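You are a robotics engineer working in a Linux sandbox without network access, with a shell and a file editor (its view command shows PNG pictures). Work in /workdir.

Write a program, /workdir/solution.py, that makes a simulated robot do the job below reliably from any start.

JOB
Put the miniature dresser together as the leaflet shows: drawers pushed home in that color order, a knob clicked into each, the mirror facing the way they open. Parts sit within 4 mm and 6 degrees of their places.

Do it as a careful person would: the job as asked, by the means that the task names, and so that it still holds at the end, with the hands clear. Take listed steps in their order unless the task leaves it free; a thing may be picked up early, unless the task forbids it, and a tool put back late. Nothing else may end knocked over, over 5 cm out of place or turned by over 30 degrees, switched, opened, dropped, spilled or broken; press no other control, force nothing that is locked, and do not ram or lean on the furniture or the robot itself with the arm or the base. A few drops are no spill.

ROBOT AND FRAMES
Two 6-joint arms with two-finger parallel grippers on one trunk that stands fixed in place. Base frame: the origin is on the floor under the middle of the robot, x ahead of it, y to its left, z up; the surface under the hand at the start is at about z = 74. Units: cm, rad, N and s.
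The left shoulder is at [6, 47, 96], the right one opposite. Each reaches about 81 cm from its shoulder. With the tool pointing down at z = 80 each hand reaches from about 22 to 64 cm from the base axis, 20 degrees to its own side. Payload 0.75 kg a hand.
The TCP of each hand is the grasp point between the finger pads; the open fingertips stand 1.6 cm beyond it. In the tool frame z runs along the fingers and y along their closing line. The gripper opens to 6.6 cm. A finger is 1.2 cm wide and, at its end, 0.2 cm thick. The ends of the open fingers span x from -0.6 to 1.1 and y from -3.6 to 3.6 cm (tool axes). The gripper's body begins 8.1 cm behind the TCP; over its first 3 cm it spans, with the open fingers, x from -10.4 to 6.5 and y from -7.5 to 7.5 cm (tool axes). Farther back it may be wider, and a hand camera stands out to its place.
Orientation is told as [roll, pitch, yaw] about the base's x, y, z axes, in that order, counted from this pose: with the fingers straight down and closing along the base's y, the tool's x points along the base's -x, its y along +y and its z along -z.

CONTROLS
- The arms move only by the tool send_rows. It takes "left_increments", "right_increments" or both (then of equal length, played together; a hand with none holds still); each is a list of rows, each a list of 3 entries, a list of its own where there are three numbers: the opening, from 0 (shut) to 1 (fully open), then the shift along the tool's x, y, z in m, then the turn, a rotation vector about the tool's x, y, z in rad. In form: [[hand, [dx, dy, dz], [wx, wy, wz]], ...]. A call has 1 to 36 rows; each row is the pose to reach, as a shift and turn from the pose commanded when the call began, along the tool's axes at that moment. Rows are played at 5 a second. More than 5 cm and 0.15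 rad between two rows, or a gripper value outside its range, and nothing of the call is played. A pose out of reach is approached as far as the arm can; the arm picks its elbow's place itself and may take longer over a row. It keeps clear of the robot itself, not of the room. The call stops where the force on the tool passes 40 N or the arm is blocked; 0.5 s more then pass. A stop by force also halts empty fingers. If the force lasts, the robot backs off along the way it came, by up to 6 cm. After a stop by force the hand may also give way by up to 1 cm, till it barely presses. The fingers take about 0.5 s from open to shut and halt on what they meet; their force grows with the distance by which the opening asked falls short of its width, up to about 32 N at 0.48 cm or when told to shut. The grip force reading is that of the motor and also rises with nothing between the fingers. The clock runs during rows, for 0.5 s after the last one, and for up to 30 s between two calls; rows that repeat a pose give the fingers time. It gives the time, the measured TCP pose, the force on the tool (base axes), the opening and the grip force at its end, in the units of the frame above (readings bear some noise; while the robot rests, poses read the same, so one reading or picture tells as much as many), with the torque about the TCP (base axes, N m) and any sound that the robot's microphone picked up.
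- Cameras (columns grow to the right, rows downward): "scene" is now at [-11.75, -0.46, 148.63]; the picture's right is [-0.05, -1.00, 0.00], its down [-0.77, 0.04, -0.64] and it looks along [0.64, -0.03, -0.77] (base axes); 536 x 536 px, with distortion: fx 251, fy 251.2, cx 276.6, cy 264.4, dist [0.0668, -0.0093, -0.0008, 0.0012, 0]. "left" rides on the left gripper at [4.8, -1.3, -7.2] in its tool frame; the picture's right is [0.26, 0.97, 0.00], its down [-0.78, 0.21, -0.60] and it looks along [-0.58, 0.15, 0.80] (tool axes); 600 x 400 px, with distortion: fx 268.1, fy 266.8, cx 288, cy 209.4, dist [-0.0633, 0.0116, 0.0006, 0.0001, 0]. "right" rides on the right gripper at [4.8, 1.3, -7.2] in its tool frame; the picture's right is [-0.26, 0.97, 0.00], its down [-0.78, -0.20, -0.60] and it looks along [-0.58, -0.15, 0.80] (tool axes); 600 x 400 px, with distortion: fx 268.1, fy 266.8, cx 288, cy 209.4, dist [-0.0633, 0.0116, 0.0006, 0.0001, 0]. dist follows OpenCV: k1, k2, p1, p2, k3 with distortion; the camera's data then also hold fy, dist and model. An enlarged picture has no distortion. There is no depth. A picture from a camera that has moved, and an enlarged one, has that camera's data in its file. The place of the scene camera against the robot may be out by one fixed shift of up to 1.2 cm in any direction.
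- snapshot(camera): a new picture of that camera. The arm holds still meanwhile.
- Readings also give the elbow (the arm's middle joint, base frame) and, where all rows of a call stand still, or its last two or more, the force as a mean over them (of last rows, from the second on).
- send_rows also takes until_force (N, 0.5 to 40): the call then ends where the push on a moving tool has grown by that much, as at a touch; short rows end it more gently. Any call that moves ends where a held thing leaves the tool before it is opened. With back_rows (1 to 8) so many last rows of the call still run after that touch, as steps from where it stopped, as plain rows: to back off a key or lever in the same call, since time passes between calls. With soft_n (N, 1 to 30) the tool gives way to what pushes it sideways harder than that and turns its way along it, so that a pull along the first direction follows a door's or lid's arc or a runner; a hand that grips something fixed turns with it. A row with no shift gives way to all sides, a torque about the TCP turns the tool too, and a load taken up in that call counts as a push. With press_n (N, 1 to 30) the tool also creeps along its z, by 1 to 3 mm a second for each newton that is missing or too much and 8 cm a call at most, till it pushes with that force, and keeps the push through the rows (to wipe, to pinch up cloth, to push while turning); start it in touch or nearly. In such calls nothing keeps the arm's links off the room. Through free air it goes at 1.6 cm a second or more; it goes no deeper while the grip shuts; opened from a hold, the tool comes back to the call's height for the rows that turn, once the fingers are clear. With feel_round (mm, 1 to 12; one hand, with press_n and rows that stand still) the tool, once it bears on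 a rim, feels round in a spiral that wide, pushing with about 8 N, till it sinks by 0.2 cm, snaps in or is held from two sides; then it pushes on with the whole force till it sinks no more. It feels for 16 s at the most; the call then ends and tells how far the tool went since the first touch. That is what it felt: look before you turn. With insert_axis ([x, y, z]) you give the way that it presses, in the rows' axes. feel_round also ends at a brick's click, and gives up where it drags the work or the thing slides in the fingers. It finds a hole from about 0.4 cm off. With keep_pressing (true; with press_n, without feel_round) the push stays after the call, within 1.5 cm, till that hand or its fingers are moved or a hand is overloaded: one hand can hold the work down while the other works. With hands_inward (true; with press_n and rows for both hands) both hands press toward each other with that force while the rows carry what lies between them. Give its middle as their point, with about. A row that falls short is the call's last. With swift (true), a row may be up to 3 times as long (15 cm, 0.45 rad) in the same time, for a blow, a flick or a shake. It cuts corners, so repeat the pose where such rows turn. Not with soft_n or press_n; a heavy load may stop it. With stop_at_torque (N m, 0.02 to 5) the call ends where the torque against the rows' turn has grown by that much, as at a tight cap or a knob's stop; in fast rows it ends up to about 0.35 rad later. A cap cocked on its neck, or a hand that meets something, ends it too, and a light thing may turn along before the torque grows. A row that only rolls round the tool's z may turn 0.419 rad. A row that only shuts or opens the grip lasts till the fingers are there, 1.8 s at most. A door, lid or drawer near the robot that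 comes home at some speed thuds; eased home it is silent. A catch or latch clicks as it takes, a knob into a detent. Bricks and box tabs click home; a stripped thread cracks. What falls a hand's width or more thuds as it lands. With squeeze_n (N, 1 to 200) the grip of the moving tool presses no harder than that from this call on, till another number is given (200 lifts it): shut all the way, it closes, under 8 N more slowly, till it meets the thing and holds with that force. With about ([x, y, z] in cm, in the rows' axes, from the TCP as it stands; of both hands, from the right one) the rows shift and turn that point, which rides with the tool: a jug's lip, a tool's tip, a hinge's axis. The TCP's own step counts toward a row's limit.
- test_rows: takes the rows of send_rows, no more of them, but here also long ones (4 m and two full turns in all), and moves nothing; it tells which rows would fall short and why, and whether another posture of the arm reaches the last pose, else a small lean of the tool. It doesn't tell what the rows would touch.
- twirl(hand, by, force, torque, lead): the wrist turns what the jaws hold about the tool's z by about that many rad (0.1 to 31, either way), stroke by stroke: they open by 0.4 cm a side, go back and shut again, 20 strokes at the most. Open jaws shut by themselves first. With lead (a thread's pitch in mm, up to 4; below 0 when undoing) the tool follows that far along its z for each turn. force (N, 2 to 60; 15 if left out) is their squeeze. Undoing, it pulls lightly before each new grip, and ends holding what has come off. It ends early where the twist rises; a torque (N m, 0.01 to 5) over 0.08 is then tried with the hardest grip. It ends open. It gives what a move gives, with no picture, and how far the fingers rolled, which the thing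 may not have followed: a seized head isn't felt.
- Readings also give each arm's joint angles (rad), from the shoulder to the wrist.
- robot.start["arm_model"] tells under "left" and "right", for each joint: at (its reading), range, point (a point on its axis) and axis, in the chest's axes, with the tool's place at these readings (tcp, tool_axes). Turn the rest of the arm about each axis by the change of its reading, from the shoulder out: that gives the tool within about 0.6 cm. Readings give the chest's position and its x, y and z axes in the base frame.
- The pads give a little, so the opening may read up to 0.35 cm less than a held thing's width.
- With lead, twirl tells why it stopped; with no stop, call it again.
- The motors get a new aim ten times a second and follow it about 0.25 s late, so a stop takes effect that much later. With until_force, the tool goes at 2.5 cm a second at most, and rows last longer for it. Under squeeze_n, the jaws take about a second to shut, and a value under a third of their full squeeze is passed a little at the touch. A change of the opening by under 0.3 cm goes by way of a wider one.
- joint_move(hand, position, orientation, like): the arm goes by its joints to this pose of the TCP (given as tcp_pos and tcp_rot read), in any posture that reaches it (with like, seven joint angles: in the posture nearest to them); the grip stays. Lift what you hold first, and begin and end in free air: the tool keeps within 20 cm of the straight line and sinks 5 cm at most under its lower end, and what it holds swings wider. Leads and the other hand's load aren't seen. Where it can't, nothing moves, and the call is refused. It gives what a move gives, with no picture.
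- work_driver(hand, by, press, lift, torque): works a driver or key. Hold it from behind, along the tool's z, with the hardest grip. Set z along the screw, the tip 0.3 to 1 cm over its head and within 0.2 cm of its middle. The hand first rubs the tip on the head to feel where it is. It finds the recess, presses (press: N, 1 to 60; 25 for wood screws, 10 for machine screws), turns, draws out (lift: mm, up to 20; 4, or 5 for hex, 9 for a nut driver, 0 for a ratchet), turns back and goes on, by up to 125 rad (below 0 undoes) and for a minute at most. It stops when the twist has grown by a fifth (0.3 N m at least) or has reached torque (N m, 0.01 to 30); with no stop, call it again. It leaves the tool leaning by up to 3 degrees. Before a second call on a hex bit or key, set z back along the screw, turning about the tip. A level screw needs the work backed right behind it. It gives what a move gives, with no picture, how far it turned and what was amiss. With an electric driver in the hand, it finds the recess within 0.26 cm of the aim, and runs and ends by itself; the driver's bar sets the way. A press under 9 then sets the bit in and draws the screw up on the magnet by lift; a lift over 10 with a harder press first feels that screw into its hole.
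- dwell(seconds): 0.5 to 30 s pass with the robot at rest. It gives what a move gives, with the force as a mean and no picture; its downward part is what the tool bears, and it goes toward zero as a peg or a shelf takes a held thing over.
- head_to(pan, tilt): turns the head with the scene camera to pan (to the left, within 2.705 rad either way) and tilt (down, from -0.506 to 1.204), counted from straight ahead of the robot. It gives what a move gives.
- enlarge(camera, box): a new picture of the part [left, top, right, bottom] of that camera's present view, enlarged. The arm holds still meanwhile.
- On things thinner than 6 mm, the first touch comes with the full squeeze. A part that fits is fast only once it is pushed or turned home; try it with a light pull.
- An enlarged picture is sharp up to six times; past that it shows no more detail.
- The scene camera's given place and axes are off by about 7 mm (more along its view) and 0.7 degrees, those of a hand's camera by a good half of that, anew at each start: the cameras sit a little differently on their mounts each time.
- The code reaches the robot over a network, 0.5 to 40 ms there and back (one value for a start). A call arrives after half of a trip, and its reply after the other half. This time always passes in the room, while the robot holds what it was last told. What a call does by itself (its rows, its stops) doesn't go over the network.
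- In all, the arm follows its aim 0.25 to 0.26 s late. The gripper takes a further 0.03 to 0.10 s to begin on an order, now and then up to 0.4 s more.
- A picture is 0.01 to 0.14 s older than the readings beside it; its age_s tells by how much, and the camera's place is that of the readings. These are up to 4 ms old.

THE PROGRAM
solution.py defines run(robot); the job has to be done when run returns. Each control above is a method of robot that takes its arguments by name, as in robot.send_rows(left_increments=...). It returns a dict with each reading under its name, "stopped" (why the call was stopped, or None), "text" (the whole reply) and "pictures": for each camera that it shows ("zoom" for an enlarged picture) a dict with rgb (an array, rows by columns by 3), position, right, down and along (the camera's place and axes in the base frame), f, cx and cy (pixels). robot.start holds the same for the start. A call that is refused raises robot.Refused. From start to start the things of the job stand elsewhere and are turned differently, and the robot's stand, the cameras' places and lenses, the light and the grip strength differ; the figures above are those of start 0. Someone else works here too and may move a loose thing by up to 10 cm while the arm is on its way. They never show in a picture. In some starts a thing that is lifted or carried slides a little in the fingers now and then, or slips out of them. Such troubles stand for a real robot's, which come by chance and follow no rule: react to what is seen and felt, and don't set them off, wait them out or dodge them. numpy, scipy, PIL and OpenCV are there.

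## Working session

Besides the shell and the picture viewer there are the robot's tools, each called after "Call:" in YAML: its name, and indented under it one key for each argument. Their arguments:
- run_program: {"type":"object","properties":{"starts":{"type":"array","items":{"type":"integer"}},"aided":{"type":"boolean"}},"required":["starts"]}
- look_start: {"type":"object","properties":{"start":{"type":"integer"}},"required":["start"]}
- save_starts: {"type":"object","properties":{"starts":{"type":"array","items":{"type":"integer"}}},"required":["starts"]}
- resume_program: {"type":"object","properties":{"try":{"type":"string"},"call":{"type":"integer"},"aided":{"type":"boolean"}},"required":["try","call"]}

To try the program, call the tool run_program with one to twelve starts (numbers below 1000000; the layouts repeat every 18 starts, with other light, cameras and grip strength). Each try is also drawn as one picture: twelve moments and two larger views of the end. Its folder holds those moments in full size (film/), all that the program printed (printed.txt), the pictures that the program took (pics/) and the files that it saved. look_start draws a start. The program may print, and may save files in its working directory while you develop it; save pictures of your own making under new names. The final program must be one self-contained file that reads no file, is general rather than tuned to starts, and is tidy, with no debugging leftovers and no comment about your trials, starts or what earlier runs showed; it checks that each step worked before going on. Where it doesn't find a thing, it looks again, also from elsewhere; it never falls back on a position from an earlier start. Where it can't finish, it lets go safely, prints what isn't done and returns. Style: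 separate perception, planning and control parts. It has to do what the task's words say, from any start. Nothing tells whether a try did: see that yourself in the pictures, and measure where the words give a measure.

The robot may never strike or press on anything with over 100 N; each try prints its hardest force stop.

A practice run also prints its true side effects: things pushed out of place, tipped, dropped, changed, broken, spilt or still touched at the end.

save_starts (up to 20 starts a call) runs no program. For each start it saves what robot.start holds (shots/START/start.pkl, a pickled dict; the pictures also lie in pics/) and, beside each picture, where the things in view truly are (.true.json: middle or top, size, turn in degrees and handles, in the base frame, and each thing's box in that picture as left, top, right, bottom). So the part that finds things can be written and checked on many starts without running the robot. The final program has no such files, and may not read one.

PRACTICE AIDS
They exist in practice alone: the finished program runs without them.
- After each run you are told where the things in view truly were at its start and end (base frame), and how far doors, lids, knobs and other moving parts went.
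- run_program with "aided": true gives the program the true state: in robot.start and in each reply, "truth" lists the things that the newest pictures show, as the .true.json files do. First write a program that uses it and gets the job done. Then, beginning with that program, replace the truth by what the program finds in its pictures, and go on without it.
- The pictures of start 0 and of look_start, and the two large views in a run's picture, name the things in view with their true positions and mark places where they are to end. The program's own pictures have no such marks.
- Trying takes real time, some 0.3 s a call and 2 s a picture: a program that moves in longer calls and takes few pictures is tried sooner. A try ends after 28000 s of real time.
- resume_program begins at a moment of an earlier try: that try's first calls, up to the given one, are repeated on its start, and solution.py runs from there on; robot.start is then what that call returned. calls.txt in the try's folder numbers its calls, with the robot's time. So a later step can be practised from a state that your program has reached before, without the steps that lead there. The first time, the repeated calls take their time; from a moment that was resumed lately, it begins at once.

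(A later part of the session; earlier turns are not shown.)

```bash
cd /workdir && cat src/f_control.py
```

```text
# ======================================================================================
# Control: the arms and the cameras
# ======================================================================================

class Setback(Exception):
    """A step did not go as planned; the scene has to be looked at anew."""


class Calibration(Kinematics):
    """Where the hand truly is for given joint readings, learnt from its camera by a Kalman filter.

    The state holds the joints' offsets, a shift of the shoulder, an offset at the fingertips and a
    local error, which fades as the arm moves on.
    """

    JOINTS, BASE, TIP, LOCAL = slice(0, 6), slice(6, 9), slice(9, 15), slice(15, 21)
    SPREAD = np.r_[0.02, 0.02, 0.02, 0.045, 0.045, 0.045, 1.0, 1.0, 0.4, [0.12] * 3, [0.008] * 3, [0.14] * 3, [0.006] * 3]

    def __init__(self, side, chest):
        super().__init__(side, chest)
        self.state, self.doubt = np.zeros(21), np.diag(self.SPREAD ** 2)

    def corrections(self):
        tip, local = self.state[self.TIP], self.state[self.LOCAL]
        return pose(turn(tip[3:]), tip[:3]), turn(local[3:]), local[:3] + self.state[self.BASE]

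    def links(self, q):
        elbow, wrist, tool, axes = super().links(q + self.state[self.JOINTS])
        tip, rotation, step = self.corrections()
        tool = tool @ tip
        tool[..., :3, :3], tool[..., :3, 3] = rotation @ tool[..., :3, :3], tool[..., :3, 3] + step
        return elbow + step, wrist + step, tool, axes

    def solve(self, tool):
        tip, rotation, step = self.corrections()
        tool = np.array(tool, float)
        tool[..., :3, :3], tool[..., :3, 3] = rotation.T @ tool[..., :3, :3], tool[..., :3, 3] - step
        q = super().solve(tool @ inverse(tip))[0] - self.state[self.JOINTS]
        return q, ((q > JOINT_LOW) & (q < JOINT_HIGH)).all(-1)

    def slopes(self, q):
        return np.hstack([self.jacobian(q), np.eye(6, 3), np.kron(np.eye(2), self.tool(q)[:3, :3]), np.eye(6)])

    def covariance(self, q):
        slopes = self.slopes(q)
        return slopes @ self.doubt @ slopes.T

    def drift(self, travel):
        """The joints have moved by so much (rad)."""
        kept = np.ones(21)
        kept[self.LOCAL] = math.exp(-travel / 0.8)
        self.state, self.doubt = self.state * kept, self.doubt * np.outer(kept, kept) + np.diag(self.SPREAD ** 2 * (1 - kept ** 2))

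    def loosen(self, factor):
        """Something, such as a load, may have bent the arm by this many times the local error."""
        self.doubt[self.LOCAL, self.LOCAL] += np.diag((factor * self.SPREAD[self.LOCAL]) ** 2)

    def observe(self, q, tool, covariance):
        """Take over a fit that began from this filter's own pose and covariance."""
        expected = self.covariance(q)
        gain = self.doubt @ self.slopes(q).T @ np.linalg.inv(expected)
        self.state = self.state + gain @ difference(tool, self.tool(q))
        self.state[self.LOCAL] += difference(tool, self.tool(q))
        self.doubt = self.doubt - gain @ (expected - covariance) @ gain.T


class Servos:
    """How far each joint stays behind its aim, from weight and friction; refined after every free move."""

    # Per joint (mrad): friction, friction per N m, sag per N m, offset.
    PRIOR = np.array([(4.5, 0, 0, 0), (6, 1.5, -2.7, 0), (5, 1.0, -2.7, 0), (5, 0, -9, 0), (3.5, 0, -6, 0), (6, 0, 0, 0)], float)
    SPREAD = np.array([(1.5, 0, 0, 1), (2, 0.6, 0.6, 2), (2, 0.6, 0.6, 2), (2, 2, 3, 1), (1.5, 1, 2, 1), (2, 0, 0, 1)], float)

    def __init__(self, motors):
        self.motors, self.load = motors, 0.0
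        self.values, self.doubts = self.PRIOR.copy(), np.array([np.diag(spread ** 2) for spread in self.SPREAD])

    def features(self, q, ways):
        elbow, wrist, tool, axes = self.motors.links(q)
        shoulder = self.motors.shoulder
        pivots, torques = np.array([shoulder, shoulder, elbow, wrist, wrist, wrist]), np.zeros(6)
        for mass, centre, joints in ((0.8, 0.2 * shoulder + 0.8 * elbow, 2), (0.7, (elbow + wrist) / 2, 3),
                                     (0.9, wrist + 9 * tool[:3, 2], 5), (self.load, tool[:3, 3], 5)):
            torques[:joints] += (axes * np.cross(centre - pivots, -0.098 * mass * Z)).sum(1)[:joints]
        return np.c_[ways, ways * np.abs(torques), torques, np.ones(6)]

    def lag(self, q, ways):
        return (self.features(q, ways) * self.values).sum(1) / 1000

    def learn(self, q, ways, lags, joints):
        features = self.features(q, ways)
        for j in np.flatnonzero(joints):
            miss, pull = 1000 * lags[j] - features[j] @ self.values[j], self.doubts[j] @ features[j]
            if abs(miss) < 12:
                gain = pull / (features[j] @ pull + 1.5 ** 2)
                self.values[j] += gain * miss
                self.doubts[j] += np.diag(self.SPREAD[j] ** 2) * 0.003 - np.outer(gain, pull)


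class Arm:
    """One arm. It is told true tool poses or joint postures, and keeps frames of its parts up to date."""

    OPEN = 6.6

    def __init__(self, robot, side):
        self.robot, self.side = robot, side
        chest = robot.start["chest position"]
        self.motors, self.model = Kinematics(side, chest), Calibration(side, chest)
        self.servos = Servos(self.motors)
        self.hand = Frame(np.eye(4), None, PALM)
        self.fingers = {way: Frame(np.eye(4), self.hand, shape) for way, shape in FINGERS.items()}
        self.limbs = [Frame(np.eye(4), None, LIMB) for _ in range(2)]
        self.q = self.motors.from_reading(robot.start[side + "_joint angles"])
        self.read(robot.start)
        self.mount = inverse(self.motors.tool(self.q)) @ camera_pose(robot.start["pictures"][side])
        self.camera = Frame(self.mount, self.hand, LENS)
        self.bodies = [self.hand, self.camera, *self.fingers.values(), *self.limbs]
        self.aim, self.ways, self.opening = self.q.copy(), np.zeros(6), self.OPEN
        self.palette = self.held = None

    @property
    def tool(self):
        return self.hand.world

    def read(self, reply):
        """Take the posture from the tool pose as read, which is finer than the joint angles as read."""
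        self.reply, self.width = reply, reply[self.side + "_gripper_width"]
        rotation = Rotation.from_euler("xyz", reply[self.side + "_tcp_rot"]).as_matrix() @ TOOL_DOWN
        q, coarse = self.motors.solve(pose(rotation, reply[self.side + "_tcp_pos"]))[0], self.motors.from_reading(reply[self.side + "_joint angles"])
        q = q if np.abs(q - coarse).max() < 0.02 else coarse
        self.model.drift(norm((q - self.q) * (1, 1, 1, 0.6, 0.6, 0.6)))
        self.q = q
        self.place_frames()

    def place_frames(self):
        elbow, wrist, self.hand.local, _ = self.model.links(self.q)
        for way, finger in self.fingers.items():
            finger.local = shift(y=way * self.width / 2)
        for limb, start, end in zip(self.limbs, (self.model.shoulder, elbow), (elbow, wrist)):
            limb.local = frame(end - start, (0.01, 0.02, 1), start)

    def balls(self):
        centres, radii = arm_balls(self.model, self.q, hand_balls(self.width))
        chosen = (radii > 0) | (np.arange(len(radii)) % 10 == 4) | (np.arange(len(radii)) % 10 == 9)
        return centres[chosen], np.maximum(radii[chosen], 1.2)

    def synchronise(self):
        """Make the pose that rows count from a known one."""
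        tool = self.motors.tool(self.aim)
        orientation = Rotation.from_matrix(tool[:3, :3] @ TOOL_DOWN).as_euler("xyz")
        self.read(self.robot.joint_move(hand=self.side, position=tool[:3, 3].tolist(), orientation=orientation.tolist(),
                                        like=self.motors.to_reading(self.aim).tolist()))

    def rows(self, aims):
        """Rows through these aims, with more put in where two lie too far apart; and the aims of all rows."""
        back, rows, reached = inverse(self.motors.tool(self.aim)), [], [self.aim]
        for aim in aims:
            distance, angle = gap(self.motors.tool(aim), self.motors.tool(reached[-1]))
            reached += list(np.linspace(reached[-1], aim, int(max(distance / 4.6, angle / 0.14)) + 2)[1:])
        for tool in back @ self.motors.tool(np.array(reached[1:])):
            rows.append([min(1.0, self.opening / self.OPEN), (tool[:3, 3] / 100).tolist(), turn_vector(tool).tolist()])
        return rows, reached[1:]

    def play(self, aims, **options):
        """Send the motors through these aims. Gives the reason if the robot stopped on the way."""
        while len(aims):
            rows, aims = self.rows(aims)
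            reply = self.robot.send_rows(**{self.side + "_increments": rows[:36]}, **options)
            self.aim, aims = aims[:36][-1], aims[36:]
            self.read(reply)
            if reply["stopped"]:
                self.aim, self.ways = self.q.copy(), np.zeros(6)
                return reply["stopped"]
        return None

    def aims_for(self, postures):
        """Aims that lead the joints through these postures in spite of their lag."""
        aims, last = [], self.q.copy()
        for q in postures:
            moving = np.abs(q - last) > 6e-4
            self.ways, last = np.where(moving, np.sign(q - last), self.ways), np.where(moving, q, last)
            aims.append(q + self.servos.lag(q, self.ways))
        return aims

    def follow(self, postures, free=True, **options):
        """Move through the postures. In free air a stop is a setback, and the servos' lag is learnt."""
        postures = np.vstack([self.q, postures])
        aims = self.aims_for(postures[1:])
        stopped = self.play(aims + aims[-1:], **options)
        if stopped and free:
            raise Setback(f"the {self.side} arm stopped: {stopped}")
        if free:
            lately = postures[-1] - postures[max(0, len(postures) - 4)]
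            self.servos.learn(self.q, self.ways, self.aim - self.q, lately * self.ways > 0.008)
        return stopped

    def through(self, tools, **options):
        postures, reached = self.model.solve(np.array(tools))
        if not reached.all() or np.abs(np.diff(np.vstack([self.q, postures]), axis=0)).max() > 0.8:
            raise Setback(f"the {self.side} arm cannot reach a pose")
        return self.follow(postures, **options)

    def straight(self, tool, step=2.0, **options):
        return self.through(line(self.tool, tool, step, 0.05 * step), **options)

    def nudge(self, tool, point, weights):
        """A small move toward a tool pose, by those joints that can be trusted most to make it.

        The weights (6 x 6) tell how much an error of the given point, and of the angles, matters.
        """
        lever = np.eye(6)
        lever[:3, 3:] = -skew(point - self.tool[:3, 3])
        slopes, error = weights @ lever @ self.model.jacobian(self.q), weights @ lever @ difference(tool, self.tool)
        best = (norm(error) ** 2, np.zeros(6))
        for joints in itertools.product((False, True), repeat=6):
            columns = slopes * joints
            step = np.linalg.solve(columns.T @ columns + np.eye(6) * 0.3, columns.T @ error)
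            slop = np.where(step * self.ways > 0, 0.0008, 0.0025) * np.linalg.norm(columns, axis=0)
            best = min(best, (norm(slopes @ step - error) ** 2 + norm(slop) ** 2, step), key=lambda entry: entry[0])
        step = best[1]
        if step.any():
            ways = np.where(step != 0, np.sign(step), self.ways)
            onward = self.aim + step + self.servos.lag(self.q + step, ways) - self.servos.lag(self.q, ways)
            aim = np.where(ways == self.ways, onward, self.q + step + self.servos.lag(self.q + step, ways))
            self.ways = ways
            self.play([aim, aim])
        return bool(step.any())

    def home_in(self, tool, point=None, weights=None, tolerance=0.06, tries=4):
        """Nudge till the readings show the tool at this pose."""
        weights = np.diag([1, 1, 1, 4, 4, 4.0]) if weights is None else weights
        riding = np.zeros(3) if point is None else apply(inverse(self.tool), point)
        for _ in range(tries):
            error = np.r_[apply(tool, riding) - apply(self.tool, riding), difference(tool, self.tool)[3:]]
            if norm(weights @ error) < tolerance or not self.nudge(tool, apply(self.tool, riding), weights):
                break

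    def set_fingers(self, opening, squeeze=200):
        """Open or shut the fingers and wait till they rest."""
        self.opening = opening
        for _ in range(3):
            before = self.width
            self.play([self.aim], squeeze_n=squeeze)
            if abs(self.width - before) < 0.1 or abs(self.width - opening) < 0.15:
                break


def camera_pose(picture):
    return pose(Rotation.from_matrix(np.c_[picture["right"], picture["down"], picture["along"]]).as_matrix(), picture["position"])


class Eyes:
    """Takes pictures, and brings the scene and the arms' calibration into line with them."""

    HEAD = (0.0, 0.9)
    FIELD = np.array([(x, y, TABLE) for x in (20, 62) for y in (-46, 46)] + [(56, 0, TABLE + 24), (15, 0, TABLE)], float)

    def __init__(self, robot, scene, arms):
        self.robot, self.scene, self.arms = robot, scene, arms
        self.robot_bodies = [body for arm in arms for body in arm.bodies]
        self.lenses = dict(robot.start["pictures"])
        self.camera = self.palette = None

    def scenery(self):
        return self.scene.known + self.robot_bodies

    def box(self, name, camera, points, margin):
        """The corners of these points' patch in a camera's plain picture."""
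        lens, local = self.lenses[name], apply(inverse(camera.world), points)
        plane = local[:, :2] / np.maximum(local[:, 2:], 1)
        radial = np.minimum((plane ** 2).sum(1, keepdims=True), 1.5)
        pixels = plane * (1 + lens["dist"][0] * radial + lens["dist"][1] * radial ** 2) * lens["f"] + (lens["cx"], lens["cy"])
        return pixels.min(0) - margin, pixels.max(0) + margin

    def enlarged(self, name, low, high, most=6.0):
        size = np.array(self.lenses[name]["rgb"].shape[1::-1])
        half = size / 2 * np.clip(((high - low) / size).max(), 1 / most, 1)
        middle = np.clip((low + high) / 2, half, size - half)
        return self.robot.enlarge(camera=name, box=[int(v) for v in np.rint(np.r_[middle - half, middle + half])])["pictures"]["zoom"]

    def face_bench(self):
        self.robot.head_to(pan=self.HEAD[0], tilt=self.HEAD[1])
        self.robot.dwell(seconds=0.6)
        self.camera = Frame(camera_pose(self.robot.snapshot(camera="scene")["pictures"]["scene"]))

    def panorama(self):
        low, high = self.box("scene", self.camera, self.FIELD, 4)
        side = high[1] - low[1]
        lefts = np.linspace(low[0], high[0] - side, math.ceil((high[0] - low[0]) / (0.96 * side)))
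        view = View(stitch([self.enlarged("scene", np.array([left, low[1]]), np.array([left + side, high[1]])) for left in lefts]), self.camera)
        if self.palette is None:
            spots = np.stack(np.meshgrid(np.arange(25, 50), np.arange(-35, 36), [TABLE]), -1).reshape(-1, 1, 3)
            self.palette = Palette.of_bench(view.sample(view.project(spots)[0])[:, 0])
        view.palette = self.palette
        return view

    def close_up(self, points):
        return View(self.enlarged("scene", *self.box("scene", self.camera, points, 5)), self.camera, self.palette)

    def hand_view(self, arm, points=None):
        if points is None:
            picture = self.robot.snapshot(camera=arm.side)["pictures"][arm.side]
        else:
            picture = self.enlarged(arm.side, *self.box(arm.side, arm.camera, points, 25), most=2.5)
        view = View(picture, arm.camera)
        grid = pixel_grid((8, 8), view.size - 8, 16).reshape(-1, 2)
        bench = (cast(arm.camera.world[:3, 3], view.rays(grid), self.scenery())[2] == BENCH) & (self.scene.room_at(view.on_level(grid, TABLE)) > 1.5)
        palette = Palette.of_bench(view.sample(grid[bench, None])[:, 0]) if bench.sum() > 60 else None
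        arm.palette = view.palette = palette or arm.palette
        return view

    def survey(self):
        """Look over the whole bench with the scene camera."""
        scene, view = self.scene, self.panorama()
        if scene.rack in scene.known:
            scene.check(view, self.robot_bodies)
            scene.search(view, self.robot_bodies, unusual=True)
        elif scene.find_rack(view, self.robot_bodies):
            scene.search(view, self.robot_bodies)
            scene.adjust(view, self.robot_bodies)
            for rider in (scene.mirror, *scene.shelves):
                rider.attach(None)
        scene.map_bench(view, self.robot_bodies)

    def find_fingers(self, arm):
        """Measure where the hand's camera sits from how it sees the fingers."""
        view = self.hand_view(arm)
        fingers = list(arm.fingers.values())
        freedom = Freedom(arm.camera, (0.2, 0.2, 0.35), 0.35, arm.camera.world, arm.camera.world[:3, 3])
        fit = Fit([view], fingers, [freedom], fingers).restart(8, (20, 10, 6))
        if fit.match()[0] < 0.5:
            fit.set(0 * fit.values)

    def look(self, arm, freedoms=(), close=None, detail=None):
        """Fit the hand, and other free frames, to the hand's camera and perhaps to the scene camera's close-up.

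        `close` and `detail` are the points that the scene camera and the hand's camera are to enlarge.
        """
        views = [self.hand_view(arm, detail)] + ([self.close_up(close)] if close is not None else [])
        for slack in (0.25, 4.0):
            arm.model.loosen(slack)
            hand = Freedom(arm.hand, covariance=arm.model.covariance(arm.q), pivot=arm.tool[:3, 3])
            fit = Fit(views, self.scene.anchors(), [hand, *freedoms], self.scenery()).solve()
            if fit.match(view=views[0])[0] > 0.55:
                arm.model.observe(arm.q, arm.tool, hand.root @ fit.covariance[:6, :6] @ hand.root.T)
                arm.place_frames()
                return fit
            fit.set(0 * fit.values)
        return None
```

```bash
cd /workdir && cat src/g_skills.py src/h_job.py dev/x1.py dev/build.py dev/tail.py
```

```text
# ======================================================================================
# Control: taking, carrying and fitting parts
# ======================================================================================

class Worker:
    """The skills that the job is made of. Each one checks its result and raises a Setback if that is wrong."""

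    PARK = (26.0, 41.0, 110.0)

    def __init__(self, robot):
        self.scene = Scene()
        self.arms = [Arm(robot, side) for side in ("left", "right")]
        self.eyes = Eyes(robot, self.scene, self.arms)

    def other(self, arm):
        return self.arms[arm is self.arms[0]]

    def space(self, arm, width=None, part=None, tool=None, ignore=()):
        """The room for an arm that holds what it holds now, or else this part with the tool at this pose."""
        part = part or arm.held
        carried = self.scene.family(part) if part else []
        load = apply(inverse(arm.tool if tool is None else tool), skin(carried)) if carried else None
        bodies = [body for body in self.scene.known if body not in carried and body not in ignore]
        return Space(arm.model, bodies, max(arm.width, arm.opening) if width is None else width, self.other(arm).balls(), load)

    def travel(self, arm, posture):
        path = self.space(arm).route(arm.q, posture)
        if path is None:
            raise Setback(f"no free way for the {arm.side} arm")
        arm.follow(path[1:])

    def go(self, arm, tool):
        posture, reached = arm.model.solve(tool)
        if not reached:
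            raise Setback(f"a pose is out of the {arm.side} arm's reach")
        self.travel(arm, posture)

    def park(self, arm):
        posture = arm.motors.solve(pose(TOOL_DOWN, np.multiply(self.PARK, (1, -arm.motors.sign, 1))))[0]
        if np.abs(posture - arm.q).max() > 0.08:
            self.travel(arm, posture)

    def survey(self):
        for arm in self.arms:
            self.park(arm)
        self.eyes.survey()

    def get_ready(self):
        self.eyes.face_bench()
        for arm in self.arms:
            arm.synchronise()
        self.survey()

    def calibrate(self, arm):
        """Look at the things on this arm's side from some postures, each time the least certain one."""
        self.eyes.find_fingers(arm)
        middles = np.array([body.middle for body in self.scene.anchors() if body.shape.radius > 3])
        target = middles[np.argsort(middles[:, 1] * arm.model.sign)[:5]].mean(0)
        seen, tried = self.eyes.look(arm) is not None, [arm.q]
        for _ in range(7):
            postures = viewpoints(self.space(arm), arm.mount, target, (24, 30))[:120]
            worth = [math.sqrt(np.trace(arm.model.covariance(q)[3:, 3:])) * min(1, np.abs(q - tried).max(1).min())
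                     / (4 + norm(q - arm.q)) for q in postures]
            self.travel(arm, postures[np.argmax(worth)])
            tried.append(arm.q)
            seen += self.eyes.look(arm) is not None
            if seen >= 4:
                return self.park(arm)
        raise Setback(f"the {arm.side} hand's camera does not make out the parts")

    # ---- taking and setting down

    def plan(self, part, goals, stops=(), lift=3.0):
        """The best move that the arm has room for, and its way."""
        for move in itertools.islice(MovePlanner(self.scene, self.arms, part).moves(goals, stops, lift), 40):
            arm, tool = move.arm, move.start @ move.grip.tool
            space = self.space(arm, move.grip.width, part, tool, [self.scene.bench] * (part is self.scene.carcass))
            if part is self.scene.carcass:
                way = swing(space, part.shape.hull, move.grip, move.start, move.end)
            else:
                ends = arm.model.solve(np.array([shift(z=lift) @ tool, shift(z=move.place.stroke) @ move.end @ move.grip.tool]))[0]
                way = space.route(*ends)
            if way is not None:
                return move
        raise Setback(f"no way to move the {part.name}")

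    def sight(self, arm, part, shifts=0.5, yaw=4):
        """Measure a resting part's place with the hand's camera."""
        fit = self.eyes.look(arm, [sliding(part, shifts, yaw)])
        if fit is None or (quality(fit, part) or 1) < 0.5:
            raise Setback(f"the {part.name} is not where it was")

    def in_hand(self, arm, scale=1.0):
        """The freedom of a part between the pads."""
        return Freedom(arm.held, np.array([0.25, 0.05, 0.25]) * scale, np.array([1.5, 4, 1.5]) * scale, arm.tool, apply(arm.tool, PINCH))

    def take(self, part, move):
        arm, grip = move.arm, move.grip
        part.put(move.start)
        self.park(self.other(arm))
        arm.opening = grip.opening
        self.go(arm, part.world @ grip.tool @ shift(z=-BACK_OFF))
        self.sight(arm, part)
        if gap(arm.tool, part.world @ grip.tool @ shift(z=-BACK_OFF))[0] > 0.4:
            arm.straight(part.world @ grip.tool @ shift(z=0.7 - BACK_OFF))
            self.sight(arm, part, 0.2, 2)
        arm.straight(part.world @ grip.tool, 1.2)
        arm.home_in(part.world @ grip.tool, tolerance=0.15, tries=2)
        arm.set_fingers(0)
        if not -0.4 < arm.width - grip.width < 0.35:
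            raise Setback(f"the fingers missed the {part.name}")
        error = difference(inverse(arm.tool) @ part.world @ grip.tool, np.eye(4)) * (1, 0, 1, 0, 1, 0)
        part.parent, part.local, arm.held = arm.hand, moved(np.eye(4), error) @ inverse(grip.tool), part

    def check_hold(self, arm, grip):
        if arm.width < grip.width - 0.42:
            part, arm.held = arm.held, None
            self.scene.forget(part)
            raise Setback(f"the {part.name} slipped out of the fingers")

    def carry(self, arm, move, lift=3.0):
        """Lift the held part and bring it over its place."""
        arm.straight(shift(z=lift) @ arm.tool, 1.2)
        self.check_hold(arm, move.grip)
        self.go(arm, shift(z=move.place.stroke) @ move.end @ inverse(arm.held.local))
        self.check_hold(arm, move.grip)

    def let_go(self, arm, opening, parent=None):
        part, arm.held = arm.held, None
        part.attach(parent)
        arm.servos.load = 0.0
        arm.set_fingers(opening)
        arm.straight(arm.tool @ shift(z=-BACK_OFF), 1.5)
        return part

    def lower(self, arm, world, press=0.15):
        """Bring the held part straight to a pose, and the aim a little farther down."""
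        arm.straight(shift(z=-press) @ world @ inverse(arm.held.local), 0.8, free=False)

    def set_down(self, arm, move):
        self.eyes.look(arm, [self.in_hand(arm)])
        self.lower(arm, move.end)
        part = self.let_go(arm, move.grip.opening)
        part.put(move.end)
        self.sight(arm, part)

    def swing_carcass(self, arm, move):
        carcass = arm.held
        arm.servos.load = 0.35 + 0.04 * (len(self.scene.family(carcass)) - 1)
        arm.model.loosen(2)
        space = self.space(arm, ignore=[self.scene.bench])
        poses = swing(space, carcass.shape.hull, move.grip, carcass.world, move.end)
        if poses is None:
            raise Setback("no room to turn the carcass")
        arm.through(poses @ inverse(carcass.local))
        self.check_hold(arm, move.grip)
        for scale in (1.5, 0.4):
            self.eyes.look(arm, [self.in_hand(arm, scale)], close=apply(carcass.world, carcass.shape.hull))
            arm.straight(shift(z=1.0) @ move.end @ inverse(carcass.local), 0.8, free=False)
        self.lower(arm, move.end, 0.3)
        self.let_go(arm, move.grip.opening).put(move.end)
        fit = self.eyes.look(arm, [sliding(carcass, 0.7, 4)], close=apply(carcass.world, carcass.shape.hull))
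        if fit is None or (quality(fit, carcass) or 1) < 0.5:
            raise Setback("the carcass does not rest as planned")

    def fetch(self, part, goals, stops=(), lift=3.0):
        """Take the part in a grip that suits one of the goals, after changes of grip at the stops if need be."""
        for _ in range(4):
            move = self.plan(part, goals, stops, lift)
            self.take(part, move)
            if move.last:
                return move
            self.put(move)
            self.survey()
        raise Setback(f"too many changes of grip on the {part.name}")

    def put(self, move):
        if move.arm.held is self.scene.carcass:
            self.swing_carcass(move.arm, move)
        else:
            self.carry(move.arm, move)
            self.set_down(move.arm, move)

    # ---- fitting parts together

    def sight_seat(self, arm, seat, scale=1.0, close=True):
        """Measure the held part against its seat."""
        part = arm.held
        around = np.vstack([apply(world, part.shape.hull) for world in (part.world, seat.pose(0))])
        fit = self.eyes.look(arm, [self.in_hand(arm, scale), sliding(seat.base, 0.3 * scale, 2 * scale)], around if close else None)
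        if fit is None or (quality(fit, seat.base) or 1) < 0.5:
            raise Setback(f"the place for the {part.name} is not where it was")
        print("  offset", seat.offset(part) * [1, 1, 1, 57, 57, 57])
        return seat.offset(part)

    def align(self, arm, seat, lever, tolerance=0.08, **offsets):
        """Hold the part just over the mouth of its seat. An error in yaw counts by the lever's length."""
        part, weights = arm.held, np.diag([1, 1, 0.5, 2, 2, lever])
        for k in range(3):
            self.sight_seat(arm, seat, 0.3 if k else 1.0)
            goal = seat.pose(**offsets)
            error = difference(goal @ seat.tip, part.world @ seat.tip)
            if norm(error[:3]) > 0.5:
                arm.straight(goal @ inverse(part.local), 0.6, free=False)
            arm.home_in(goal @ inverse(part.local), (part.world @ seat.tip)[:3, 3], weights, tolerance)
            if norm(error[:3]) < 0.8:
                return

    def guide(self, arm, poses):
        """Lead the held part through these poses, in touch with other things."""
        return arm.through(np.array(poses) @ inverse(arm.held.local), free=False)


# ======================================================================================
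# The job
# ======================================================================================

class Job:
    """The steps of the leaflet. Each one starts from what the scene holds, so it can be begun again."""

    def __init__(self, robot):
        self.worker = Worker(robot)
        self.scene, self.site = self.worker.scene, None

    def steps(self):
        return [("get ready", self.get_ready), ("clear the site", self.clear_site), ("lay the carcass down", self.lay_down)] \
            + [(f"fit shelf {k + 1}", lambda k=k: self.fit_shelf(k)) for k in range(3)]

    def get_ready(self):
        worker = self.worker
        worker.get_ready()
        for arm in worker.arms:
            worker.calibrate(arm)
        self.site = Site.choose(self.scene, worker.arms)

    def clear_site(self):
        worker, scene = self.worker, self.scene
        while blockers := self.site.blockers(scene):
            part = max(blockers, key=lambda body: body.shape.radius)
            if part.shape is KNOB:
                goals = [Place(world, 3.0) for world in holder_places(scene.holder)
                         if all(norm(knob.world[:2, 3] - world[:2, 3]) > 2 for knob in scene.knobs if knob in scene.known)]
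                move = worker.fetch(part, goals)
                worker.carry(move.arm, move)
                seat = Seat(scene.holder, move.end, KNOB, PEG)
                worker.align(move.arm, seat, 0.5, height=PEG + 0.3)
                worker.lower(move.arm, seat.pose(0))
                worker.let_go(move.arm, move.grip.opening)
            else:
                worker.put(worker.fetch(part, free_places(scene, part, self.site)))
            worker.survey()

    def lay_down(self):
        carcass, site = self.scene.carcass, self.site
        stops = [Place(site.standing(along, yaw), 2.0) for along in (9, 14, 19) for yaw in np.radians(range(-150, 181, 30))]
        self.worker.put(self.worker.fetch(carcass, [Place(site.lying(carcass.shape), 2.0)], stops, 2.0))
        self.worker.survey()

    def fit_shelf(self, index):
        worker, scene = self.worker, self.scene
        shelf = scene.shelves[index]
        move = worker.fetch(shelf, [Place(scene.carcass.world @ SHELF_SEATS[index], 11.0)])
        arm, seat = move.arm, Frame(inverse(scene.carcass.world) @ move.end, scene.carcass)
        worker.carry(arm, move)
        tip = apply(inverse(seat.world), seat.world[:3, 3] - Z * DEPTH / 2)
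        worker.align(arm, seat, BACK - FRONT + 0.5, tip, 5.5)
        worker.lower(arm, shift(z=BACK - FRONT - 1) @ seat.world, 0)
        print("  entered", shelf.world[2, 3] - seat.world[2, 3], arm.reply[arm.side + "_ft_force"])
        worker.eyes.look(arm, [worker.in_hand(arm, 0.3), sliding(scene.carcass, 0.2, 1)], close=apply(shelf.world, SHELF.hull))
        print("  entered", shelf.world[2, 3] - seat.world[2, 3])
        if shelf.world[2, 3] - seat.world[2, 3] > BACK - FRONT - 0.5:
            raise Setback("the shelf does not enter")
        worker.lower(arm, seat.world, 0.4)
        print("  home", shelf.world[2, 3] - seat.world[2, 3], arm.reply[arm.side + "_ft_force"])
        worker.let_go(arm, move.grip.opening, scene.carcass).local = seat.local
        worker.survey()


def run(robot):
    job = Job(robot)
    for name, step in job.steps():
        step()

def experiment(job):
    worker, scene = job.worker, job.scene
    shelf = scene.shelves[0]
    move = worker.fetch(shelf, [Place(scene.carcass.world @ SHELF_SEATS[0], 11.0)])
    arm = move.arm; seat = Seat(scene.carcass, move.end, SHELF, BACK - FRONT); D = seat.depth
    worker.carry(arm, move)
    def show(tag): print('  ', tag, 'read', seat.offset(shelf) * [1, 1, 1, 57, 57, 57], arm.reply[arm.side + '_ft_force'])
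    tilt = np.radians(2.5)
    for k, method in enumerate('AABABA'):
        print('  -- method', method)
        if method == 'A':
            worker.align(arm, seat, 5.5, height=D + 0.6, x=-0.17, tilt=tilt); show('aligned')
            hs = np.r_[np.linspace(0.45, 0, 16), np.linspace(-0.05, -0.6, 18)]; xs = np.r_[[-0.17] * 16, [0.17] * 18]
            worker.guide(arm, [seat.pose(D + h, x, 0, np.radians(1.5) * (1 if i % 4 < 2 else -1), tilt) for i, (h, x) in enumerate(zip(hs, xs))]); show('wiggled')
            worker.guide(arm, [seat.pose(D - h) for h in (0.7, 1.0, 1.4)]); show('down')
        else:
            worker.align(arm, seat, 5.5, height=D + 0.25, y=0.12); show('aligned')
            rows, _ = arm.rows([arm.aim] * 3)
            r = _ROBOT.send_rows(right_increments=rows, press_n=6, feel_round=3, insert_axis=(-arm.tool[2, :3]).tolist()); arm.read(r); show('felt')
            print('  ', r['t'], r['text'][:300].replace('\n', ' '))
        o = worker.sight_seat(arm, seat)
        print('RESULT', method, 'in' if o[2] < D - 0.8 else 'OUT')
        if method == 'B': arm.aim = arm.q + arm.servos.lag(arm.q, np.zeros(6))
        if k < 5:
            arm.straight(seat.pose(D + 1.5) @ inverse(shelf.local), 0.6, free=False)
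            if method == 'B': arm.synchronise()
    if o[2] < D - 0.8:
        worker.guide(arm, [seat.pose(h) for h in np.arange(D - 2, -0.1, -0.7)] + [seat.pose(0)]); show('home')
        for p in (0.3, 0.7):
            worker.guide(arm, [seat.pose(-p)] * 2); show('press'); print('  ', arm.reply['text'][-200:].replace('\n', ' '))
        worker.sight_seat(arm, seat)
        worker.guide(arm, [seat.pose(h) for h in (0, 0.5, 1, 1.5)]); show('pull')
        worker.sight_seat(arm, seat)
        print('  ', [(t['name'], t['centre'], t['tilt']) for t in _ROBOT.truth if 'shelf' in t['name'] or 'mini' in t['name']])
# usage: build.py final | build.py [stop=N] [from=RUN:STEP] [exp=file]
import sys,glob,base64,pickle
src=''.join(open(f).read() for f in sorted(glob.glob('/workdir/src/*.py')))
if sys.argv[1:]!=['final']:
    o=dict(a.split('=') for a in sys.argv[1:]); DEV={'quiet':1}
    if 'stop' in o: DEV['stop']=int(o['stop'])
    if 'from' in o:
        r,k=o['from'].split(':'); d=glob.glob('/workdir/runs/'+r+'*')[0]; b=open(f'{d}/c{int(k):02d}.pk','rb').read()
        DEV.update(state=base64.b64encode(b).decode(),first=int(o.get('first',k))); print('resume',d.split('/')[-1],'call',pickle.loads(b)[0])
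    src+=open('/workdir/dev/tail.py').read()+'DEV = %r\n'%DEV
    if 'exp' in o: src+=open(o['exp']).read()
compile(src,'solution.py','exec'); open('/workdir/solution.py','w').write(src)


# ================= DEV TAIL =================
import pickle, io, time, base64, traceback, zlib
np.set_printoptions(precision=2, suppress=True, linewidth=170)
_G = globals()
_print = print
def print(*a, **k):
    with open('trace.txt', 'a') as f: _print(*a, file=f)
    if not str(a[0]).startswith('  ') and not (str(a[0]).startswith('== ') and DEV.get('quiet') and not str(a[0]).startswith('== end')): _print(*a)
def _ids():
    d = {}
    for k, v in _G.items():
        if isinstance(v, Shape) or (isinstance(v, type) and v.__module__ == Shape.__module__): d[id(v)] = k
    for i, v in enumerate(DRAWERS): d[id(v)] = 'DRAWERS[%d]' % i
    for i, v in FINGERS.items(): d[id(v)] = 'FINGERS[%d]' % i
    return d
def dumps(obj, pictures=False):
    ids = _ids()
    class P(pickle.Pickler):
        def persistent_id(self, o):
            if isinstance(o, Proxy): return '_ROBOT'
            if not pictures and isinstance(o, np.ndarray) and o.ndim == 3 and o.dtype == np.uint8 and o.shape[0] > 100: return 'np.zeros(%s,np.uint8)' % (o.shape,)
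            return ids.get(id(o))
    f = io.BytesIO(); P(f).dump(obj); return zlib.compress(f.getvalue(), 1)
def loads(b):
    class U(pickle.Unpickler):
        def persistent_load(self, k): return eval(k, _G)
    return U(io.BytesIO(zlib.decompress(b))).load()
_ROBOT = None
class Proxy:
    def __init__(s, robot, n=0):
        s.robot, s.n, s.start, s.Refused, s.t, s.truth, s.pics, s.log = robot, n, robot.start, robot.Refused, 0, None, 0, []
    def __getattr__(s, name):
        def call(**k):
            r = getattr(s.robot, name)(**k); s.n += 1; s.t = r.get('t', s.t); s.last = r
            if r.get('truth'): s.truth = r['truth']
            s.log.append((s.n, name, k, {a: b for a, b in r.items() if a not in ('pictures', 'arm_model')}))
            if r.get('stopped'): print('   #%d STOP %s' % (s.n, r['stopped']))
            for a, b in r.items():
                if 'sound' in a or 'hear' in a: print('   #%d SOUND' % s.n, a, b)
            return r
        return call
def draw(view, bodies, scenery, sc=1, gain=1.3):
    im = cv2.resize(np.clip(view.image[..., ::-1] * gain, 0, 255).astype(np.uint8), None, fx=sc, fy=sc, interpolation=cv2.INTER_CUBIC)
    for b in bodies:
        o = Outline(view, b, scenery)
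        if not len(o.edge): continue
        o.measure(4); q = (np.minimum(o.strength / .5, 1) * np.exp(-.5 * (o.found / 1.2) ** 2)).max(1)
        for p, n, l, g in zip(o.pixels, o.across, o.length, q):
            t = n[::-1] * (1, -1) * l * .3; f = lambda v: tuple(int(x) for x in ((v + .5) * sc - .5) * 16)
            cv2.line(im, f(p - t), f(p + t), (0, 255, 0) if g > .45 else (255, 0, 255), 1, cv2.LINE_AA, 4)
    return im
def where(b):
    w = b.world
    return '%s %s z%s x%s' % (b.name, b.middle.round(1), w[:3, 2].round(2), w[:3, 0].round(2))
def wrap_method(cls, name, before=None, after=None):
    f = getattr(cls, name)
    def g(self, *a, **k):
        c = before(self, *a, **k) if before else None
        r = f(self, *a, **k)
        if after: after(self, r, c, *a, **k)
        return r
    setattr(cls, name, g)
_RAW = []
def _view_after(self, r, c, picture, *a, **k): _RAW.append(picture)
wrap_method(View, '__init__', None, _view_after)
def _look_before(self, arm, freedoms=(), *a, **k):
    _RAW.clear(); return dumps((_JOB, arm, freedoms, a, k)), arm.tool.copy(), time.time(), [f.node.world for f in freedoms]
def _look_after(self, fit, c, arm, freedoms=(), *a, **k):
    n = _ROBOT.n; d = difference(arm.tool, c[1])
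    s = '   #%d look %s %s hand %.2f %.1f' % (n, arm.side[0], 'FAIL' if fit is None else ' '.join('%.2f/%d' % fit.match(view=v) for v in fit.views), norm(d[:3]), np.degrees(norm(d[3:])))
    for f, w in zip(freedoms, c[3]):
        g = gap(f.node.local, f.prior); s += ' | %s q%.2f %.2f %.1f' % (f.node.name, (quality(fit, f.node) or -1) if fit and f.node.shape else 0, g[0], np.degrees(g[1]))
    print(s, ' %.1fs' % (time.time() - c[2]))
    raw = list(_RAW)
    open('l%04d.pk' % n, 'wb').write(pickle.dumps((c[0], [dict(p, rgb=cv2.imencode('.jpg', np.asarray(p['rgb']), [1, 97])[1]) for p in raw], _ROBOT.truth)))
    views = fit.views if fit else [View(p, cam) for p, cam in zip(raw, (arm.camera, self.camera))]
    ims = [draw(v, self.scene.anchors(), self.scenery()) for v in views]
    cv2.imwrite('l%04d.jpg' % n, np.hstack([cv2.resize(i, (i.shape[1] * 400 // i.shape[0], 400), interpolation=cv2.INTER_AREA) for i in ims]))
wrap_method(Eyes, 'look', _look_before, _look_after)
_PANO = []
wrap_method(Eyes, 'panorama', None, lambda self, r, c: _PANO.append(r))
def _survey_before(self): _RAW.clear(); return dumps(_JOB), {b: b.world for b in self.scene.known}, time.time()
def _survey_after(self, r, c):
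    n, S = _ROBOT.n, self.scene; v = _PANO.pop()
    open('s%04d.pk' % n, 'wb').write(pickle.dumps((c[0], [dict(p, rgb=cv2.imencode('.jpg', np.asarray(p['rgb']), [1, 97])[1]) for p in _RAW], _ROBOT.truth)))
    cv2.imwrite('s%04d.jpg' % n, draw(v, S.anchors(), self.scenery()))
    print('   #%d survey missing %s moved %s %.1fs' % (n, [p.name for p in S.parts if p not in S.known],
          [(p.name, round(norm(p.world[:3, 3] - c[1][p][:3, 3]), 1)) for p in S.loose() if p in c[1] and norm(p.world[:3, 3] - c[1][p][:3, 3]) > .4], time.time() - c[2]))
wrap_method(Eyes, 'survey', _survey_before, _survey_after)
def _plan_after(self, m, c, part, *a, **k):
    t = m.start @ m.grip.tool; e = m.end @ m.grip.tool
    print('   plan %s %s last=%s from %s along %s to %s along %s cam %s %.1fs' % (part.name, m.arm.side, m.last, t[:3, 3].round(0), t[:3, 2], e[:3, 3].round(0), e[:3, 2], e[:3, 0], time.time() - c))
wrap_method(Worker, 'plan', lambda *a, **k: time.time(), _plan_after)
wrap_method(Arm, 'set_fingers', None, lambda self, r, c, *a, **k: print('   #%d fingers %s -> %.2f' % (_ROBOT.n, a, self.width)))
_SERVO = []
wrap_method(Arm, 'play', lambda self, aims, **k: (self.q.copy(), self.aim.copy()), lambda self, r, c, aims, **k: _SERVO.append((_ROBOT.n, self.side, c[0], c[1], np.array(aims), self.q.copy(), self.servos.load, r, self.reply[self.side + '_ft_force'])))
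def checkpoint(job, index):
    open('c%02d.pk' % index, 'wb').write(pickle.dumps((_ROBOT.n, dumps(job))))
    pickle.dump((_SERVO, _ROBOT.log), open('log.pkl', 'wb'))
def run(robot):
    global _ROBOT, _JOB
    if DEV.get('state'):
        n, blob = pickle.loads(base64.b64decode(DEV['state'])); _ROBOT = Proxy(robot, n); _JOB = loads(blob)
    else:
        _ROBOT = Proxy(robot); _JOB = Job(_ROBOT)
    t0 = time.time()
    try:
        if 'experiment' in _G: return experiment(_JOB)
        for i, (name, step) in enumerate(_JOB.steps()):
            if DEV.get('first', 0) <= i < DEV.get('stop', 99):
                checkpoint(_JOB, i); print('== %d %s  #%d t=%.0f real=%.0f' % (i, name, _ROBOT.n, _ROBOT.t, time.time() - t0))
                _JOB.attempt(name, step) if hasattr(_JOB, 'attempt') else step()
                checkpoint(_JOB, i + 1)
    except Exception:
        print(traceback.format_exc(limit=-4)[-900:])
    finally:
        checkpoint(_JOB, 99); print('== end #%d t=%.0f real=%.0f' % (_ROBOT.n, _ROBOT.t, time.time() - t0))
```

```bash
cd /workdir && ls runs | tail -20 && ls runs/012_start1 | head -50 && cat dev/ld.py dev/sh.py && tail -40 runs/012_start1/trace.txt | cut -c1-220
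```

```text
006_start0
006_start1
006_start2
006_start3
006_start4
006_start5
006_start6
006_start7
006_start8
007_start1
007_start7
008_start1
009_start1
010_start0
010_start1
010_start4
010_start7
011_start1
011_start7
012_start1
c99.pk
calls.txt
film
film.png
l0094.jpg
l0094.pk
l0103.jpg
l0103.pk
l0106.jpg
l0106.pk
l0110.jpg
l0110.pk
l0113.jpg
l0113.pk
l0118.jpg
l0118.pk
l0122.jpg
l0122.pk
l0125.jpg
l0125.pk
l0128.jpg
l0128.pk
l0135.jpg
l0135.pk
l0139.jpg
l0139.pk
l0142.jpg
l0142.pk
l0146.jpg
l0146.pk
l0149.jpg
l0149.pk
l0152.jpg
l0152.pk
l0159.jpg
l0159.pk
log.pkl
pics
printed.txt
solution.py
trace.txt
# offline: loads all of src + tail; helpers to load logged looks/surveys/checkpoints
import glob,sys,json,os
for _f in sorted(glob.glob('/workdir/src/*.py'))+['/workdir/dev/tail.py']:
    _s=open(_f).read()
    if _f.endswith('tail.py'): _s=_s[:_s.index('def wrap_method')]
    exec(compile(_s,_f,'exec'))
print=_print
def rd(r): return sorted(glob.glob('/workdir/runs/'+r+'*'))[0]
def ck(r,k): return loads(pickle.load(open(f'{rd(r)}/c{k:02d}.pk','rb'))[1])
class Replay:
    def __init__(s,pics): s.pics=[dict(p,rgb=cv2.imdecode(p['rgb'],1)) for p in pics]
    def snapshot(s,camera): return {'pictures':{camera:s.pics.pop(0)}}
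    def enlarge(s,camera,box): return {'pictures':{'zoom':s.pics.pop(0)}}
def lk(r,n):
    "-> job, arm, freedoms, args, kwargs, truth; job.worker.eyes.look(arm,freedoms,*args,**kwargs) replays it"
    global _ROBOT
    b,pics,truth=pickle.load(open(f'{rd(r)}/l{n:04d}.pk','rb')); _ROBOT=Replay(pics); return (*loads(b),truth)
def sv(r,n):
    "-> job, view, truth"
    b,pics,truth=pickle.load(open(f'{rd(r)}/s{n:04d}.pk','rb')); job=loads(b); E=job.worker.eyes
    return job,View(Replay(pics).pics[0],E.camera,E.palette),truth
def sheet(ims,cols,out='/workdir/v/a.png',sc=1):
    H=max(i.shape[0] for i in ims); W=max(i.shape[1] for i in ims)
    ims=[cv2.copyMakeBorder(i,0,H-i.shape[0],0,W-i.shape[1],0) for i in ims]
    while len(ims)%cols: ims.append(np.zeros((H,W,3),np.uint8))
    im=np.vstack([np.hstack(ims[i:i+cols]) for i in range(0,len(ims),cols)])
    cv2.imwrite(out,cv2.resize(im,None,fx=sc,fy=sc,interpolation=cv2.INTER_AREA))
# usage: sh.py RUN cols scale n1 n2 ...  -> v/a.png of logged overlays
import sys,glob,cv2,numpy as np
d=sorted(glob.glob('/workdir/runs/'+sys.argv[1]+'*'))[0]; cols=int(sys.argv[2]); sc=float(sys.argv[3]); ims=[]
for n in sys.argv[4:]:
    i=cv2.imread(glob.glob(f'{d}/?{int(n):04d}.jpg')[0]); cv2.putText(i,n,(5,22),0,.8,(0,255,255),2); ims.append(i)
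H=max(i.shape[0] for i in ims); W=max(i.shape[1] for i in ims)
ims=[cv2.copyMakeBorder(i,0,H-i.shape[0],0,W-i.shape[1],0) for i in ims]
while len(ims)%cols: ims.append(np.zeros((H,W,3),np.uint8))
cv2.imwrite('/workdir/v/a.png',cv2.resize(np.vstack([np.hstack(ims[i:i+cols]) for i in range(0,len(ims),cols)]),None,fx=sc,fy=sc,interpolation=cv2.INTER_AREA))
   #128 look r 0.82/244 0.84/603 hand 0.04 0.1 | shelf q0.87 0.02 0.1 | carcass q0.78 0.00 0.0  2.4s
  offset [-0.07  0.1   9.15  0.18  0.01  0.  ]
   aligned read [-0.11  0.08  9.19 -0.04  0.03  0.08] [5.2, 5.6, -3.7]
   felt read [ 0.56 -0.19  2.75 -1.12 -1.49 -0.37] [0.8, -1.1, 3.2]
   212.6 t: 212.6 left_tcp_pos: [25.76, 41.11, 109.84] left_tcp_rot: [-0.003, 0.0, -0.003] left_ft_force: [-0.6, 0.3, -0.1] left_mean force: [-0.06, -0.09, -0.02] left_moment: [-0.01, 0.01, 0.01] left_gripper_width: 6.6 
   #135 look r 0.82/166 0.84/477 hand 0.04 0.2 | shelf q0.74 0.06 0.5 | carcass q0.78 0.55 0.7  3.2s
  offset [ 0.06 -0.04  2.76 -0.82 -1.25  0.1 ]
RESULT B in
  -- method A
   #139 look r 0.84/249 0.84/594 hand 0.03 0.1 | shelf q0.87 0.02 0.4 | carcass q0.79 0.22 0.3  2.5s
  offset [ 0.19 -0.13 10.58 -0.1   0.17 -0.21]
   #142 look r 0.81/249 0.84/584 hand 0.02 0.1 | shelf q0.85 0.03 0.0 | carcass q0.78 0.01 0.0  2.1s
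  offset [-0.16 -0.04  9.51 -0.17  2.56 -0.12]
   aligned read [-0.16 -0.04  9.51 -0.17  2.56 -0.12] [-7.4, -12.7, -2.9]
   wiggled read [-0.08 -0.03  8.19  0.12  2.77  1.28] [-2.7, -3.4, 2.3]
   down read [-0.05  0.07  7.01  0.53  0.24  0.12] [5.1, 6.8, 2.0]
   #146 look r 0.80/220 0.84/548 hand 0.02 0.1 | shelf q0.83 0.04 0.4 | carcass q0.77 0.02 0.0  2.6s
  offset [-0.1   0.02  7.01  0.2   0.57 -0.04]
RESULT A in
  -- method B
   #149 look r 0.84/251 0.84/582 hand 0.02 0.0 | shelf q0.87 0.02 0.2 | carcass q0.79 0.12 0.0  2.4s
  offset [ 0.09 -0.18 10.5  -0.07  0.09  0.03]
   #152 look r 0.82/254 0.84/512 hand 0.02 0.0 | shelf q0.86 0.02 0.1 | carcass q0.77 0.02 0.0  2.1s
  offset [-0.07  0.18  9.22  0.31 -0.09  0.06]
   aligned read [ 0.3  -0.05  9.28 -0.29 -0.85  0.1 ] [6.5, 9.8, -1.4]
   #157 STOP stopped in row 3 (right hand): it sank and bears again, or is held from two sides; the commanded pose is now the measured one
   felt read [ 0.85 -0.28  8.14 -1.15 -2.41  0.25] [2.1, 2.2, 1.0]
   242.4 t: 242.4 left_tcp_pos: [25.76, 41.11, 109.84] left_tcp_rot: [-0.003, 0.0, -0.003] left_ft_force: [-0.1, -0.6, 0.2] left_mean force: [0.1, 0.04, -0.08] left_moment: [0.0, 0.01, 0.01] left_gripper_width: 6.6 left_
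   #159 look r 0.58/242 0.71/436 hand 0.03 0.1 | shelf q0.83 0.32 6.3 | carcass q0.36 0.22 0.2  2.7s
Traceback (most recent call last):
  File "solution.py", line 2255, in run
    if 'experiment' in _G: return experiment(_JOB)
                                  ~~~~~~~~~~^^^^^^
  File "solution.py", line 2287, in experiment
    o = worker.sight_seat(arm, seat)
  File "solution.py", line 2055, in sight_seat
    raise Setback(f"the place for the {part.name} is not where it was")
<run_path>.Setback: the place for the shelf is not where it was

== end #159 t=242 real=171
```

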